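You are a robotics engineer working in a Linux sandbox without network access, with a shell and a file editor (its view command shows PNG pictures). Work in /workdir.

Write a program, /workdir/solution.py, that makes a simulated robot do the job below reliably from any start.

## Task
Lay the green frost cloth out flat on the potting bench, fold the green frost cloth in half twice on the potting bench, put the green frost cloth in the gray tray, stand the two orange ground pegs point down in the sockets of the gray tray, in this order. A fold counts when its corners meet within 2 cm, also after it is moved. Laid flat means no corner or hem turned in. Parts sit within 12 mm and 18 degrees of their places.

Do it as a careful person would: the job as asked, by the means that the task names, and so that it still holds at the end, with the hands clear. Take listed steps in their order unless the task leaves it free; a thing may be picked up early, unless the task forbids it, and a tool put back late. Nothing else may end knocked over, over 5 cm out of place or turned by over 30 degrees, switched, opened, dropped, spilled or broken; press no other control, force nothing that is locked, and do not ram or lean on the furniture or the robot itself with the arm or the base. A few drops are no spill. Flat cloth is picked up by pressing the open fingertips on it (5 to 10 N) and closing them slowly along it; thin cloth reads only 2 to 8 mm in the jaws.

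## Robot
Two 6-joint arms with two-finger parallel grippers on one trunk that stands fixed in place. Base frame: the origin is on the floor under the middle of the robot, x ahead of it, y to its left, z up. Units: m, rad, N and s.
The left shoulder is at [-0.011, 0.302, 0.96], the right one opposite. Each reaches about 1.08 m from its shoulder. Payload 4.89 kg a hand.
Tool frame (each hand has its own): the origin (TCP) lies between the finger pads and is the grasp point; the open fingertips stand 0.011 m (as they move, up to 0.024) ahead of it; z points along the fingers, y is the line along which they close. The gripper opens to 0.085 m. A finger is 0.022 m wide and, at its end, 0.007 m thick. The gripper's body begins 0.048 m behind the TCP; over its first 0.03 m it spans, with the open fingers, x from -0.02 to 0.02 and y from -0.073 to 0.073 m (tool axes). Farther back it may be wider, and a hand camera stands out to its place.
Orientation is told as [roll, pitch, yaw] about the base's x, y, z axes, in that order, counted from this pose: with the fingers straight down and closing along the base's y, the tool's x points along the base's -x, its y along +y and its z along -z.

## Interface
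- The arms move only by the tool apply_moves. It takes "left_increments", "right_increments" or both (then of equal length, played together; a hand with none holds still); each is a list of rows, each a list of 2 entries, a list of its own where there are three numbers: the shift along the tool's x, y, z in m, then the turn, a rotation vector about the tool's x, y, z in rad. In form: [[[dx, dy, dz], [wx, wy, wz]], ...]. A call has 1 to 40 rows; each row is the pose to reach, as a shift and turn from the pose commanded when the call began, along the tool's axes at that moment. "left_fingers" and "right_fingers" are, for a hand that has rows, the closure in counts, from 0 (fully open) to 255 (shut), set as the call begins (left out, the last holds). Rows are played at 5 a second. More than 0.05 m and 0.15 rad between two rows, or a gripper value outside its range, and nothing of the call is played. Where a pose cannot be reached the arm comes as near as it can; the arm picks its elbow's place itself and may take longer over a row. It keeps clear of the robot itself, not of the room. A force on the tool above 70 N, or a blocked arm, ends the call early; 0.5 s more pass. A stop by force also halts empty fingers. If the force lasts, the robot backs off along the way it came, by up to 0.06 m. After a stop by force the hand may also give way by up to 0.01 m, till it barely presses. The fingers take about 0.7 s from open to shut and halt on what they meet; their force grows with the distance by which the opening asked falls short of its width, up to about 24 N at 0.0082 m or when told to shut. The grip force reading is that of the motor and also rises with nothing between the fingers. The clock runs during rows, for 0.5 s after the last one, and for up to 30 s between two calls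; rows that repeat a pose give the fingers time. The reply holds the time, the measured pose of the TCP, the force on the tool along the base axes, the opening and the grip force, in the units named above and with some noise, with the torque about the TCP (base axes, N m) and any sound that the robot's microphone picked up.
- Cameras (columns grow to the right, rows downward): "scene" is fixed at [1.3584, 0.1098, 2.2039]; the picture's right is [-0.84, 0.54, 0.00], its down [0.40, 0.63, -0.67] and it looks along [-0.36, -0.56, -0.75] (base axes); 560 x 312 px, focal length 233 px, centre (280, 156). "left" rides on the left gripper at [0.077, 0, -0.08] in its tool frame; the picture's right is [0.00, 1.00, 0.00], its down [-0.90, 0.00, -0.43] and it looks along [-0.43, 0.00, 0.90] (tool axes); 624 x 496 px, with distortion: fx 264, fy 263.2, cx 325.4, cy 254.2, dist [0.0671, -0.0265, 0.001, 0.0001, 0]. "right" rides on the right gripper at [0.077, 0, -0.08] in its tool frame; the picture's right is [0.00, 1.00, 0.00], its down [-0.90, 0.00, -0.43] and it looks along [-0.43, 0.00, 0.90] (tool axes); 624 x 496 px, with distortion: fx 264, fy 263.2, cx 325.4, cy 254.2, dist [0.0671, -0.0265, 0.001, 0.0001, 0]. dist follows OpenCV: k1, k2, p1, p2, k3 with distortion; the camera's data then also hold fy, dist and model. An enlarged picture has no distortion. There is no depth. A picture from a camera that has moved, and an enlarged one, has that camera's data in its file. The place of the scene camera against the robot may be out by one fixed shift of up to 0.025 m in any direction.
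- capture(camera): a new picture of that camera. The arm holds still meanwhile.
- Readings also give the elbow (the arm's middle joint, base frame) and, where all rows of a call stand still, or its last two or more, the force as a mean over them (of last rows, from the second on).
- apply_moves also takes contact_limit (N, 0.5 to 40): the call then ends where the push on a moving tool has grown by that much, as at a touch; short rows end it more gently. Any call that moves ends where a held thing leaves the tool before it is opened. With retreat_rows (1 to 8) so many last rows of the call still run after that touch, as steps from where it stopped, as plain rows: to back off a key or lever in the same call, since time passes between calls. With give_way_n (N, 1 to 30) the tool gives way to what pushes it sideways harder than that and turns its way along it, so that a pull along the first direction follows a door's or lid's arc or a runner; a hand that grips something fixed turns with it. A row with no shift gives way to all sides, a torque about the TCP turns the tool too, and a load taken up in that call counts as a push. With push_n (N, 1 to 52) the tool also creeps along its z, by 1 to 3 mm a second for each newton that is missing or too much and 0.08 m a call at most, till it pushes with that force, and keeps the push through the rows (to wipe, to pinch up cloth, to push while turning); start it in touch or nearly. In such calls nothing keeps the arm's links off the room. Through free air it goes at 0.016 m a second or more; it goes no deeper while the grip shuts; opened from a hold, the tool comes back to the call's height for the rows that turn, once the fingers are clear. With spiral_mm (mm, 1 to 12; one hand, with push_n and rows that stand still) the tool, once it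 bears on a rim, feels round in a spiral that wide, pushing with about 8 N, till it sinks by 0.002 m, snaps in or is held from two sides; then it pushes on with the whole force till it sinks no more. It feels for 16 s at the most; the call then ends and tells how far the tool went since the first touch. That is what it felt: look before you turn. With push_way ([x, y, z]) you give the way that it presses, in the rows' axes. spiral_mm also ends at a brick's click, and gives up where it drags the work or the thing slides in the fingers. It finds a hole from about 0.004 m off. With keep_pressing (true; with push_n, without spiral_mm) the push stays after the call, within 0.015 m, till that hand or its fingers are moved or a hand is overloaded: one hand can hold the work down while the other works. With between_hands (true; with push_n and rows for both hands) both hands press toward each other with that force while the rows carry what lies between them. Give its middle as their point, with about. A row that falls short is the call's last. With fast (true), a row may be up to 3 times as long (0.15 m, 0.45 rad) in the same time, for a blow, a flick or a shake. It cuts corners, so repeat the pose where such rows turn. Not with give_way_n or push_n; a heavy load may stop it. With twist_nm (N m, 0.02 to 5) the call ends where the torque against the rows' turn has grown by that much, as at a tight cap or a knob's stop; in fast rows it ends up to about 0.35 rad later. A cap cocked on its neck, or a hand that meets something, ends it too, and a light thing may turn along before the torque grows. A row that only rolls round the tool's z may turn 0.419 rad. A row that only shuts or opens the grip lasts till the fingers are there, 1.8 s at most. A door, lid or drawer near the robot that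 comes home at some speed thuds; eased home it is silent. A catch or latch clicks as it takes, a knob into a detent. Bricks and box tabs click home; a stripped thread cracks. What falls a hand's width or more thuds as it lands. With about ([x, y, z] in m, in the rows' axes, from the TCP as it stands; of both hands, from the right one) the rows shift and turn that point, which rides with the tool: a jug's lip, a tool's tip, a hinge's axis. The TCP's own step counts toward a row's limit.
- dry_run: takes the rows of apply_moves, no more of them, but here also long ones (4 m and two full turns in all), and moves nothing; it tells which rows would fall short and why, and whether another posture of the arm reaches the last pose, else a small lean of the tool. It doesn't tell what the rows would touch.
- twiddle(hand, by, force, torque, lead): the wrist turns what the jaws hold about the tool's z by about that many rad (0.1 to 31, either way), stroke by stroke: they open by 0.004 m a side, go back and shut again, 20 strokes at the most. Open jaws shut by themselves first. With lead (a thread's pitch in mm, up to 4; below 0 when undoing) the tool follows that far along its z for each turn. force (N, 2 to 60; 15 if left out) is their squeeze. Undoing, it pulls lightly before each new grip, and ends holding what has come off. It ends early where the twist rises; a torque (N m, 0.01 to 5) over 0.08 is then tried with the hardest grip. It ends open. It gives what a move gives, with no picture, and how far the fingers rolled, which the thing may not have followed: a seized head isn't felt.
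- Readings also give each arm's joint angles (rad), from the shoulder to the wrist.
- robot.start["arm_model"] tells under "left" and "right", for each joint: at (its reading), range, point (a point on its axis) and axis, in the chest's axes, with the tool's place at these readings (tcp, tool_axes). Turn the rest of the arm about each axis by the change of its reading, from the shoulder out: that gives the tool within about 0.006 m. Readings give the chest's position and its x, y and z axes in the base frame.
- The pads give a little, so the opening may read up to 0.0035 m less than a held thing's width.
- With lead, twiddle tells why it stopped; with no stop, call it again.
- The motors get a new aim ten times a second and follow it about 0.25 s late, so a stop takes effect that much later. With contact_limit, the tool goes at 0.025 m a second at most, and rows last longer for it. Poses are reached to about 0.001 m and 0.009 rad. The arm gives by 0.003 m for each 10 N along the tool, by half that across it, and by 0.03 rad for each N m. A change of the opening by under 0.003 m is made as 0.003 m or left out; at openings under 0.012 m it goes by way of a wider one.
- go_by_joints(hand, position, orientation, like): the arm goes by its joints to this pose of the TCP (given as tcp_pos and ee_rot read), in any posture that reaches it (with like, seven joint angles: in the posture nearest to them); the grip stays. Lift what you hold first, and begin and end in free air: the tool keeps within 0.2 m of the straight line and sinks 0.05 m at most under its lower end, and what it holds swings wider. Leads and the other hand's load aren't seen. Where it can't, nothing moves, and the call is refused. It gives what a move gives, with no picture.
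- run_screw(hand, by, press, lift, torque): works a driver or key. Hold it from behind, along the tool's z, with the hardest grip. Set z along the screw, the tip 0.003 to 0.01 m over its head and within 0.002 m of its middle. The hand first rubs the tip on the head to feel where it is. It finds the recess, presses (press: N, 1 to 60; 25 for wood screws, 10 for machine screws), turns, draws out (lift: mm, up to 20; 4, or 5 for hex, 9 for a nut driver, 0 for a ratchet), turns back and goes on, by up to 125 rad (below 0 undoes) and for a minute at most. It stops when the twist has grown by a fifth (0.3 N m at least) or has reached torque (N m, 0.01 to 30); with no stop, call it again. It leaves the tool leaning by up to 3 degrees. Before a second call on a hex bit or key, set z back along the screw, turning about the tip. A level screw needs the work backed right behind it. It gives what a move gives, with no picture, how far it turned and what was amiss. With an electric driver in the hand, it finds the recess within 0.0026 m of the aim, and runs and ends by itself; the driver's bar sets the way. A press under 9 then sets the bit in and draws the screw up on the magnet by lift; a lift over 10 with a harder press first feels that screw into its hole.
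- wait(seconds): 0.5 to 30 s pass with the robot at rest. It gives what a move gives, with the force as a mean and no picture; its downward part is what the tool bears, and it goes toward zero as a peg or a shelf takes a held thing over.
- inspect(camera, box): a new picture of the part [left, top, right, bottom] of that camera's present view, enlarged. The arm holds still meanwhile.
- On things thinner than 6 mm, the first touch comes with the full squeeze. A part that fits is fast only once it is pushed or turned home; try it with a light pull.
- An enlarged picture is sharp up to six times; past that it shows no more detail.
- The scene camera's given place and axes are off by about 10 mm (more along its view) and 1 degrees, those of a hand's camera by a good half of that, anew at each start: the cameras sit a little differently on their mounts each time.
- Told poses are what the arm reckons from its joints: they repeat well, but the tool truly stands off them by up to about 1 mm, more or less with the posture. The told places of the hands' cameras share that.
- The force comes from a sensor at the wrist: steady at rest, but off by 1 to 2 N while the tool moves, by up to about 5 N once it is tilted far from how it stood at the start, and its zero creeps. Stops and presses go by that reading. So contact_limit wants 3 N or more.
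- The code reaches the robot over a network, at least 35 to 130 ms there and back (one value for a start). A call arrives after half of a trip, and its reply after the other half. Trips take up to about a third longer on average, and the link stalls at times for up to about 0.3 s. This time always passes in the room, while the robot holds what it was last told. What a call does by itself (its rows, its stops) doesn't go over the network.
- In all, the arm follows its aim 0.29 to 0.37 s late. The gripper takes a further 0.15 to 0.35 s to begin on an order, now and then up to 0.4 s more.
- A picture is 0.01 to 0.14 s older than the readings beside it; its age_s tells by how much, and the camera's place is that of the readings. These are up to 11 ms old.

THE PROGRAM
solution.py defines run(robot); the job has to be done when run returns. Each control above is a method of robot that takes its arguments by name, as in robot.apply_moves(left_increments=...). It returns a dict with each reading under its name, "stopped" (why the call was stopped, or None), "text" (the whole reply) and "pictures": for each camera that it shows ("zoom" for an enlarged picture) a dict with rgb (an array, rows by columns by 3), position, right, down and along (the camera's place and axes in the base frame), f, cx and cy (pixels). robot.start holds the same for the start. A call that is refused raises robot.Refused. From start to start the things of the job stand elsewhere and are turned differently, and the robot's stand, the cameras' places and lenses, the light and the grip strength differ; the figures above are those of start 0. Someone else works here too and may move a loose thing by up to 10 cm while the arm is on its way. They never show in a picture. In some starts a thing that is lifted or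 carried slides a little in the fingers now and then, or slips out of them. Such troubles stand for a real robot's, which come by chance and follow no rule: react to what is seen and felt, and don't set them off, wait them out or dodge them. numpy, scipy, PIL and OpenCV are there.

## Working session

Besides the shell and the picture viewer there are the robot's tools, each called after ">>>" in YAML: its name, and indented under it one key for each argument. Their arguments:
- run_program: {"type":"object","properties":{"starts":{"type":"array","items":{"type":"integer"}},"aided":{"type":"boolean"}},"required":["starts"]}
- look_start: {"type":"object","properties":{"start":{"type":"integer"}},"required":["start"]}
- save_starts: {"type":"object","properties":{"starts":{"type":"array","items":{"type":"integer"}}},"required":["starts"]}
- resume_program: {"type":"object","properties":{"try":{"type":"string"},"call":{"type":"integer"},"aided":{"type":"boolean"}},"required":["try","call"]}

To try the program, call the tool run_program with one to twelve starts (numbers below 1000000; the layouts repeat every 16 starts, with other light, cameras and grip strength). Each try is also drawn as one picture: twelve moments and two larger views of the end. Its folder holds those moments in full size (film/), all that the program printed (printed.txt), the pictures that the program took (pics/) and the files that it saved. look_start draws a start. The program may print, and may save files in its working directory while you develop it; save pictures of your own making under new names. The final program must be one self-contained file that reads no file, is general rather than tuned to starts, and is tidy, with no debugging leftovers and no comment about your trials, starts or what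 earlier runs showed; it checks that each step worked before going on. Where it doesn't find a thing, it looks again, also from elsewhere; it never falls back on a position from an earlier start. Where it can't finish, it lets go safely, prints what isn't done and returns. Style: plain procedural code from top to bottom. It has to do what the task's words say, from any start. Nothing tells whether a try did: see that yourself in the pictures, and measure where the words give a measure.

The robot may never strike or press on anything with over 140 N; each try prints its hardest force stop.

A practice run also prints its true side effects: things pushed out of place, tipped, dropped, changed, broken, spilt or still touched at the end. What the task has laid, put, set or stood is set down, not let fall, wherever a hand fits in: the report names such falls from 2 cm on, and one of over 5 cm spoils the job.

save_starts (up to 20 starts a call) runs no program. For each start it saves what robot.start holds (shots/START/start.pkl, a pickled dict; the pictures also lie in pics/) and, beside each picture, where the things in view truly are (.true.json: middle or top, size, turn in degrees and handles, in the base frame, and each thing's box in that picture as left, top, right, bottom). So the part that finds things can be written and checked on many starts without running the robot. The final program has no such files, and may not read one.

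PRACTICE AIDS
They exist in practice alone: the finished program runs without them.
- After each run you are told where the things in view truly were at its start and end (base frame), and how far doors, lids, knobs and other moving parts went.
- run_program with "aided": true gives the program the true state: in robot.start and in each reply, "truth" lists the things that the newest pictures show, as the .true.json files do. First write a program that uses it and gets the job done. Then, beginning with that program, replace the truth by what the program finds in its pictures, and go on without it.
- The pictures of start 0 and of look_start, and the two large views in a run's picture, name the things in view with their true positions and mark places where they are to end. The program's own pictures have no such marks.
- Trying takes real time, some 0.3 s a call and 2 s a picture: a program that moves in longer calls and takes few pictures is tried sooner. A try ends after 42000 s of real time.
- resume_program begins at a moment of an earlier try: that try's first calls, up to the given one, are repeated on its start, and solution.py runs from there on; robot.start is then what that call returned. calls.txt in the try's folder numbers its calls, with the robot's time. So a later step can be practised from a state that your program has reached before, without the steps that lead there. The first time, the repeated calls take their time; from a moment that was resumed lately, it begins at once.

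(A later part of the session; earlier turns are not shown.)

```bash
cd /workdir; ls; ls dev; wc -l dev/*.py; cat dev/mk.sh
```

```text
__pycache__
dev
old
pics
runs
shots
solution.py
start0
cal
cal.py
core.py
dbg.py
e1.py
e10.py
e2.py
e3.py
e4.py
e5.py
e6.py
e7.py
e8.py
e9.py
ed.py
exp.txt
flat.py
flat_old.py
fold.py
fold_075.py
fold_077.py
fold_1h.py
fold_dir.py
fold_old.py
fold_rev.py
geo.py
kin.py
l.sh
left.png
lib0.py
lib1.py
m.png
main.py
main_dir.py
mk.sh
mock.py
mock2.py
montage.py
pegs.py
plan.txt
right.png
s.sh
scene.png
show.py
t1.py
t10.py
t11.py
t2.py
t3.py
t4.py
t5.py
t6.py
t7.py
t8.py
t9.py
v.sh
x1.py
x10.py
x11.py
x12.py
x13.py
x14.py
x15.py
x16.py
x17.py
x18.py
x19.py
x2.py
x20.py
x21.py
x22.py
x23.py
x24.py
x3.py
x4.py
x5.py
x6.py
x7.py
x8.py
x9.py
    56 dev/cal.py
   665 dev/core.py
    81 dev/dbg.py
    23 dev/e1.py
    14 dev/e10.py
    14 dev/e2.py
    23 dev/e3.py
    32 dev/e4.py
    39 dev/e5.py
    24 dev/e6.py
    10 dev/e7.py
    33 dev/e8.py
    13 dev/e9.py
     5 dev/ed.py
   415 dev/flat.py
   229 dev/flat_old.py
   202 dev/fold.py
   160 dev/fold_075.py
   195 dev/fold_077.py
    75 dev/fold_1h.py
   128 dev/fold_dir.py
    68 dev/fold_old.py
   100 dev/fold_rev.py
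    18 dev/geo.py
    30 dev/kin.py
    78 dev/lib0.py
   158 dev/lib1.py
    33 dev/main.py
    33 dev/main_dir.py
    96 dev/mock.py
    20 dev/mock2.py
    17 dev/montage.py
   146 dev/pegs.py
     9 dev/show.py
    16 dev/t1.py
    10 dev/t10.py
     7 dev/t11.py
    32 dev/t2.py
    14 dev/t3.py
    15 dev/t4.py
    12 dev/t5.py
    24 dev/t6.py
    16 dev/t7.py
    16 dev/t8.py
     6 dev/t9.py
    24 dev/x1.py
     2 dev/x10.py
     2 dev/x11.py
    49 dev/x12.py
    17 dev/x13.py
    12 dev/x14.py
    21 dev/x15.py
    20 dev/x16.py
    26 dev/x17.py
    34 dev/x18.py
    17 dev/x19.py
    48 dev/x2.py
    27 dev/x20.py
    27 dev/x21.py
     9 dev/x22.py
    48 dev/x23.py
    21 dev/x24.py
    28 dev/x3.py
    38 dev/x4.py
    33 dev/x5.py
    18 dev/x6.py
    18 dev/x7.py
    25 dev/x8.py
    14 dev/x9.py
  3988 total
#!/bin/sh
cd /workdir; cat dev/core.py dev/dbg.py $(for x in "$@"; do echo dev/$x.py; done) > solution.py; python3 -m py_compile solution.py
```

```bash
cd /workdir; cat dev/fold.py; cat dev/main.py
```

```text
# ----------------------------------------------------------------- folding

def lead(left, across, span, way, **options):
    """Lead the held hem along a way that is counted from a place for its left end."""
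    return move(**by_hem(left, across, span, way), **options)


def held_hem():
    """The left fingertips' place, and the direction and length of the line from there to the right ones."""
    left, right = (tips_of(h)[:2] for h in HANDS)
    return left, unit(right - left), np.linalg.norm(right - left)


def laid_outline(spot, outward, half=0.05):
    """The outline of what lies about a spot, from its outermost point on, seen by the hand with the better view."""
    found = []
    for hand in HANDS:
        lens = lens_now(hand)
        column, row = project(lens, S.fix[hand], np.array([*spot, 0.0]))
        if 30 < column < 594 and 30 < row < (460 if abs(column - lens["cx"]) > 110 else FINGERS_ROW - 15):
            view = zoom(hand, spot, half, cell=0.0005, lowest=496)
            line = outline_of(view, green_of(view))
            eye = camera(lens, S.fix[hand])[0]
            shown('low', view)
            if line is not None:
                found.append((np.linalg.norm(eye[:2] - spot) / eye[2], np.roll(line, -np.argmax(line @ outward), 0)))
                note('   by', hand, round(column), round(row), eye.round(3), found[-1][1][0].round(4))
    return min(found, key=lambda pair: pair[0])[1] if found else np.array([spot])


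def scooping(spot, height, opening, way, slant):
    """The pose of a hand, slanting along a way, that has the end of its lower finger over a spot, at a height."""
    angles = leaning(heading(way) + np.pi / 2, 0.0, 0.0, -slant * way)
    axes = attitude(*angles)
    return (*(np.array([*spot, height]) - ahead_at(opening) * axes[:, 2] + opening / 2 * np.sign(axes[2, 1]) * axes[:, 1]), *angles)


def scooping_place(overhang):
    """The place by the bench's edge, as far left as the left arm allows, for a corner that it is to take from below."""
    way = along(-np.pi / 4)
    for y in np.arange(SIDE - 0.01, -0.3, -0.005):
        if within_reach("left", scooping(np.array([S.brink - 0.036, y + 0.01]), 0.0, 0.07, way, 0.65)):
            break
    return np.array([S.brink - overhang, y])


def scoop(hand, corner):
    """Take all layers of a corner that overhangs the bench's edge by their faces, with one finger from below."""
    corner = closer_look(hand, corner, 0.0, 0.0)
    if not corner or corner.place[0] > S.brink - 0.016:
        note('   no overhang', corner and corner.place); pairs('   before')
        return False
    S.depth = min(DEEP, (S.brink - 0.011 - corner.place[0]) / corner.inward[0])
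    spot = corner.place + S.depth * corner.inward
    for slant, skew in ((s, k) for k in (0.0, -0.2, 0.2, -0.4) for s in (SLANT, 0.8, 0.7, 0.6)):
        way = along(heading(corner.inward) + skew)
        stages = [scooping(spot - back * way, height, 0.07, way, slant)
                  for back, height in ((0.035, 0.05), (0.035, -0.002), (0.025, -0.026), (0.0, -0.035), (0.0, 0.002))]
        if all(within_reach(hand, pose) for pose in stages) and can_go(hand, *stages):
            break
    note('   scoop', hand, corner.place.round(3), round(heading(corner.inward), 2), 'depth %.3f' % S.depth, slant, skew); pairs('   before')
    move(**{hand: stages[:2]}, fingers=counts(0.07))
    for leg in (stages[2:4], stages[4:]):
        move(**{hand: leg}, step=0.012, options={"contact_limit": 5})
    for opening in (0.045, 0.02, 0.0):
        move(**{hand: [scooping(spot, 0.004, opening, way, slant)]}, fingers=counts(opening), settle=1)
    move(**{hand: [(None, None, S.aim[hand][2] + 0.015)]}, settle=1)
    note('   scooped', S.now[hand + '_opening'], inhand(hand))
    return holds(hand)


def release(hand, opening):
    """Open a hand a little and draw it back along its fingers, which leaves a corner where it is."""
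    move(**{hand: [(None, None, S.aim[hand][2] + 0.01)]}, fingers=counts(opening), settle=3)
    move(**{hand: [(*(S.aim[hand][:3] - 0.08 * tool(hand)[1][:, 2]),)]}, step=0.018)


def draw_on(span, length, width, corner, skew):
    """Draw the hanging cloth over the bench's edge, aslant, till only its left corner overhangs, at a place.

    A corner that overhangs droops out of sight, so its place is reckoned from the right one's.
    """
    across, ahead = along(skew - np.pi / 2), along(skew)
    grasp, run = corner + (width - span) / 2 * across, 0.09 + 0.35 * length
    start = np.array([S.brink - 0.035, grasp[1]])
    lead(start, RIGHTWARD, span, [(0.0, length + 0.02, PLUMB)], settle=5)
    lead(start, RIGHTWARD, span, [(0.0, length - 0.06, PLUMB)])
    for _ in range(7):
        lead(grasp, across, span, [(run, length - 0.174, 1.6)], step=0.02, settle=1)
        line = laid_outline(corner + (width - 0.04) * across, across - ahead, 0.09)
        hem = unit(line[-100] - line[0]) if width < 0.2 and len(line) > 200 else -across
        lag = corner[0] - (line[0] + width * hem)[0] if line[0, 0] > S.brink + 0.008 else 0.02
        note('pull %.3f lag %.3f' % (run, lag), hem.round(2)); pairs('   at')
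        if lag < 0.003 or not both_hold():
            break
        run += min(lag, 0.012)
    return line[0] + width * hem, -hem


def fold(span, length, width, left, across):
    """Lay the cloth down to its middle and bring the held hem back on the lying one, round the fold as round a hinge."""
    half, radius, ahead = length / 2, length / 2 - 0.035, np.array([-across[1], across[0]])
    turning = min(half + 0.005, (farthest("left", left[1], half, 1.2) - left[0]) / ahead[0])
    way = [(run, np.sqrt(radius ** 2 - (half - run) ** 2), np.arccos((half - run) / radius) - 0.1) for run in (turning, 0.15, 0.11, 0.06)]
    lead(left + (width - span) / 2 * across, across, span, way[:3], step=0.025, settle=1)
    if not both_hold():
        return False
    right = laid_outline(left + width * across, across - ahead)[0]
    left = laid_outline(left, -ahead - across)[0]
    note('low', left.round(4), right.round(4)); pairs('look')
    left[0] -= 0.35 * max(S.brink - left[0], 0.0)
    across, reach = unit(right - left), (S.depth + 0.007) / np.sqrt(2)
    lead(left + (reach - 0.01) * across, across, span + 0.008,
         [way[3], (reach + 0.018, 0.03, 0.2), (reach, 0.014, 0.2)], step=0.02, settle=1)
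    note('tips', *[tips_of(h).round(3) for h in HANDS], 'depth %.3f' % S.depth); scene2('rel', [*(left + width / 2 * across), 0.0], max(0.2, width * 0.7)); note('   in', inhand('left'), '|', inhand('right'))
    held = both_hold()
    release("right", 0.045)
    release("left", 0.025)
    clear_hands()
    return held


def first_fold(line):
    """Hang the flat cloth by its near hem and fold that onto the other."""
    left, right = four_corners(line)[::3]
    if not pick_corner("right", right, -np.pi / 4):
        return False
    make_room(left)
    shift = scooping_place(0.025) - left.tip
    shift[1] = min(shift[1], -0.004 - shift[0] ** 2 / (2 * LONG))
    slide("left", left.tip + [0.029, -0.028], shift)
    left.place = left.tip + shift
    if not scoop("left", left):
        return False
    S.turn, S.slant = {"left": np.pi, "right": 0.0}, SLANT
    span = hang(0.0, LONG - 0.016)
    return span and fold(span, SHORT, LONG, *draw_on(span, SHORT, LONG, scooping_place(0.018), 0.1))


def second_fold(line):
    """Hang the strip by its left end, turn it and fold that end onto the other."""
    loose, closed = four_corners(line)[:2]
    park("right")
    if not scoop("left", loose):
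        return False
    for depth in (0.021, 0.021, 0.026):
        hold = hold_at("right", closed.place, closed.inward, 1, depth, -0.8)
        seen = hold and closer_look("right", closed, hold.yaw, hold.tilt)
        hold = seen and hold_at("right", seen.place, closed.inward, 1, depth, -0.8)
        if hold and pinch("right", hold, 0.1) > 0.0014:
            break
    else:
        return False
    S.turn, S.slant = {h: 0.0 for h in HANDS}, SLANT
    left, across, span = held_hem()
    lead(left + [0.03, 0.0], along(-0.6), span, [(0.0, 0.15, 2.2)], step=0.04)
    left, top = np.array([-0.2, SIDE - 0.05]), [(0.0, LONG + 0.03, PLUMB)]
    lead(left, RIGHTWARD, span, top)
    lead(left, RIGHTWARD, SHORT / 2 - 0.02, top, step=0.0008, options={"contact_limit": 3})
    span = held_hem()[2] - 0.003
    scene('hang', 0.25, 0.42); note('span %.3f' % span, [(S.now[h + '_opening'], inhand(h)) for h in HANDS])
    width, corner = SHORT / 2 - 0.004, np.minimum(scooping_place(0.029), [0.0, SIDE - 0.075])
    return both_hold() and fold(span, LONG, width, *draw_on(span, LONG, width, corner, 0.3))


def into_tray(line):
    """Take the packet by its four corners, hang it over the tray and lay it in."""
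    corner, _, opposite, _ = four_corners(line)
    size, corner.inward = np.hypot(SHORT, LONG) / 2, unit(opposite.tip - corner.tip)
    park("right")
    tray = find_tray()
    way = along(tray.yaw - np.arctan2(SHORT, LONG))
    far = tray.middle + size / 2 * way
    hand = min(HANDS, key=lambda h: cdist([corner.place, far], [S.shoulder[h][:2]]).max())
    park(other(hand))
    if not scoop(hand, corner):
        return False
    yaw, drop = heading(corner.inward) + np.pi / 2, size - S.depth
    move(**{hand: [tips_at(corner.place + run * corner.inward, height, yaw, 0.0) for run, height in ((0.06, 0.09), (0.14, 0.2), (0.13, 0.37))]
            + [tips_at(far + 0.025 * way, 0.37, heading(way) + np.pi / 2, 0.0)]}, step=0.035, settle=4)
    scene2('hung', [*far, 0.2], 0.25); spread_of('hung'); note('   in', S.now[hand + '_opening'], inhand(hand))
    slope = ((-0.025, drop + 0.01, 0.0), (0.02, drop - 0.01, 0.0), (0.08, drop - 0.045, 0.1), (0.17, drop - 0.13, 0.3),
             (drop - 0.045, 0.08, 0.45), (drop - 0.018, 0.04, 0.45))
    move(**{hand: [tips_at(far - run * way, height, *leaning(heading(way) + np.pi / 2, 0.0, 0.0, -slant * way))
                   for run, height, slant in slope]}, step=0.02, settle=1)
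    S.stack = tips_of(hand)[:2]
    release(hand, 0.03)
    look(hand, tray.middle - [0.06, 0], 0.2, 'tray', 0.37, 0.02); spread_of('tray'); oblique(hand, S.stack, -0.6, 'stack', 0.03)
    return True


def out_of_tray(spot):
    """Pinch the cloth that lies in the tray and lift it clear."""
    for inside in (0.0, 0.03, 0.06):
        for hand in HANDS[::-1]:
            park(other(hand))
            hold = hold_at(hand, spot - inside * unit(spot), -unit(spot), 1, 0.02, level=0.02)
            if hold and pinch(hand, hold, 0.0, 0.05) > 0.0014:
                move(**{hand: [(None, None, 0.2), (-0.12, -0.05, 0.56, None, 0.0, 0.0)]})
                return


def oblique(hand, p, sy, tag, z=0.005, h=0.2):
    move(**{hand: [lift(hand, 0.14), eye_pose(hand, (p[0] - 0.04, p[1] + sy * 0.12, h), 0.0, -0.1)]}, step=SWIFT, fingers=0, settle=1)
    v = zoom(hand, p[:2], 0.06, z, cell=0.0004); keep(tag, v.rgb.transpose(1, 0, 2)[::-1, ::-1].copy())
    pickle.dump(dict(rgb=v.rgb, shown=v.shown, corner=v.corner, cell=v.cell, K=ks() if D.truth else None, eye=(p[0] - 0.04, p[1] + sy * 0.12, h)), open('%02d_%s.pkl' % (D.k, tag), 'wb'))


def boxed(tag, line):
    c = four_corners(line); b = np.array([k.tip for k in c])
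    note(tag, 'box', str((b * 1000).round().astype(int).tolist()).replace(' ', ''), 'sides', (np.linalg.norm(b - np.roll(b, -1, 0), axis=1) * 1000).round(), 'gaps', [round(k.gap * 1000) for k in c], 'dent %.0f' % (dent_of(line) * 1000), 'area %.3f' % (area_of(line) / SHORT / LONG))
    return b


def run(robot):
    boot(robot); D.t0 = S.now['time']; D.cap = 520; S.brink = feel_edge()
    try:
        for _ in range(4):
            line = lay_flat()
            boxed('FLAT', line)
            if not first_fold(line):
                continue
            line = overview(); pairs('F1')
            box = boxed('F1', line)
            if abs(np.linalg.norm(box[0] - box[3]) - LONG) > 0.05:
                continue
            if not second_fold(line): continue
            line = overview(); spread_of('F2'); box = boxed('F2', line)
            oblique('right', box[0], 0.0, 'p2')
            if not into_tray(line): continue
            break
    except Unfinished as e:
        note('UNFINISHED', e)
```

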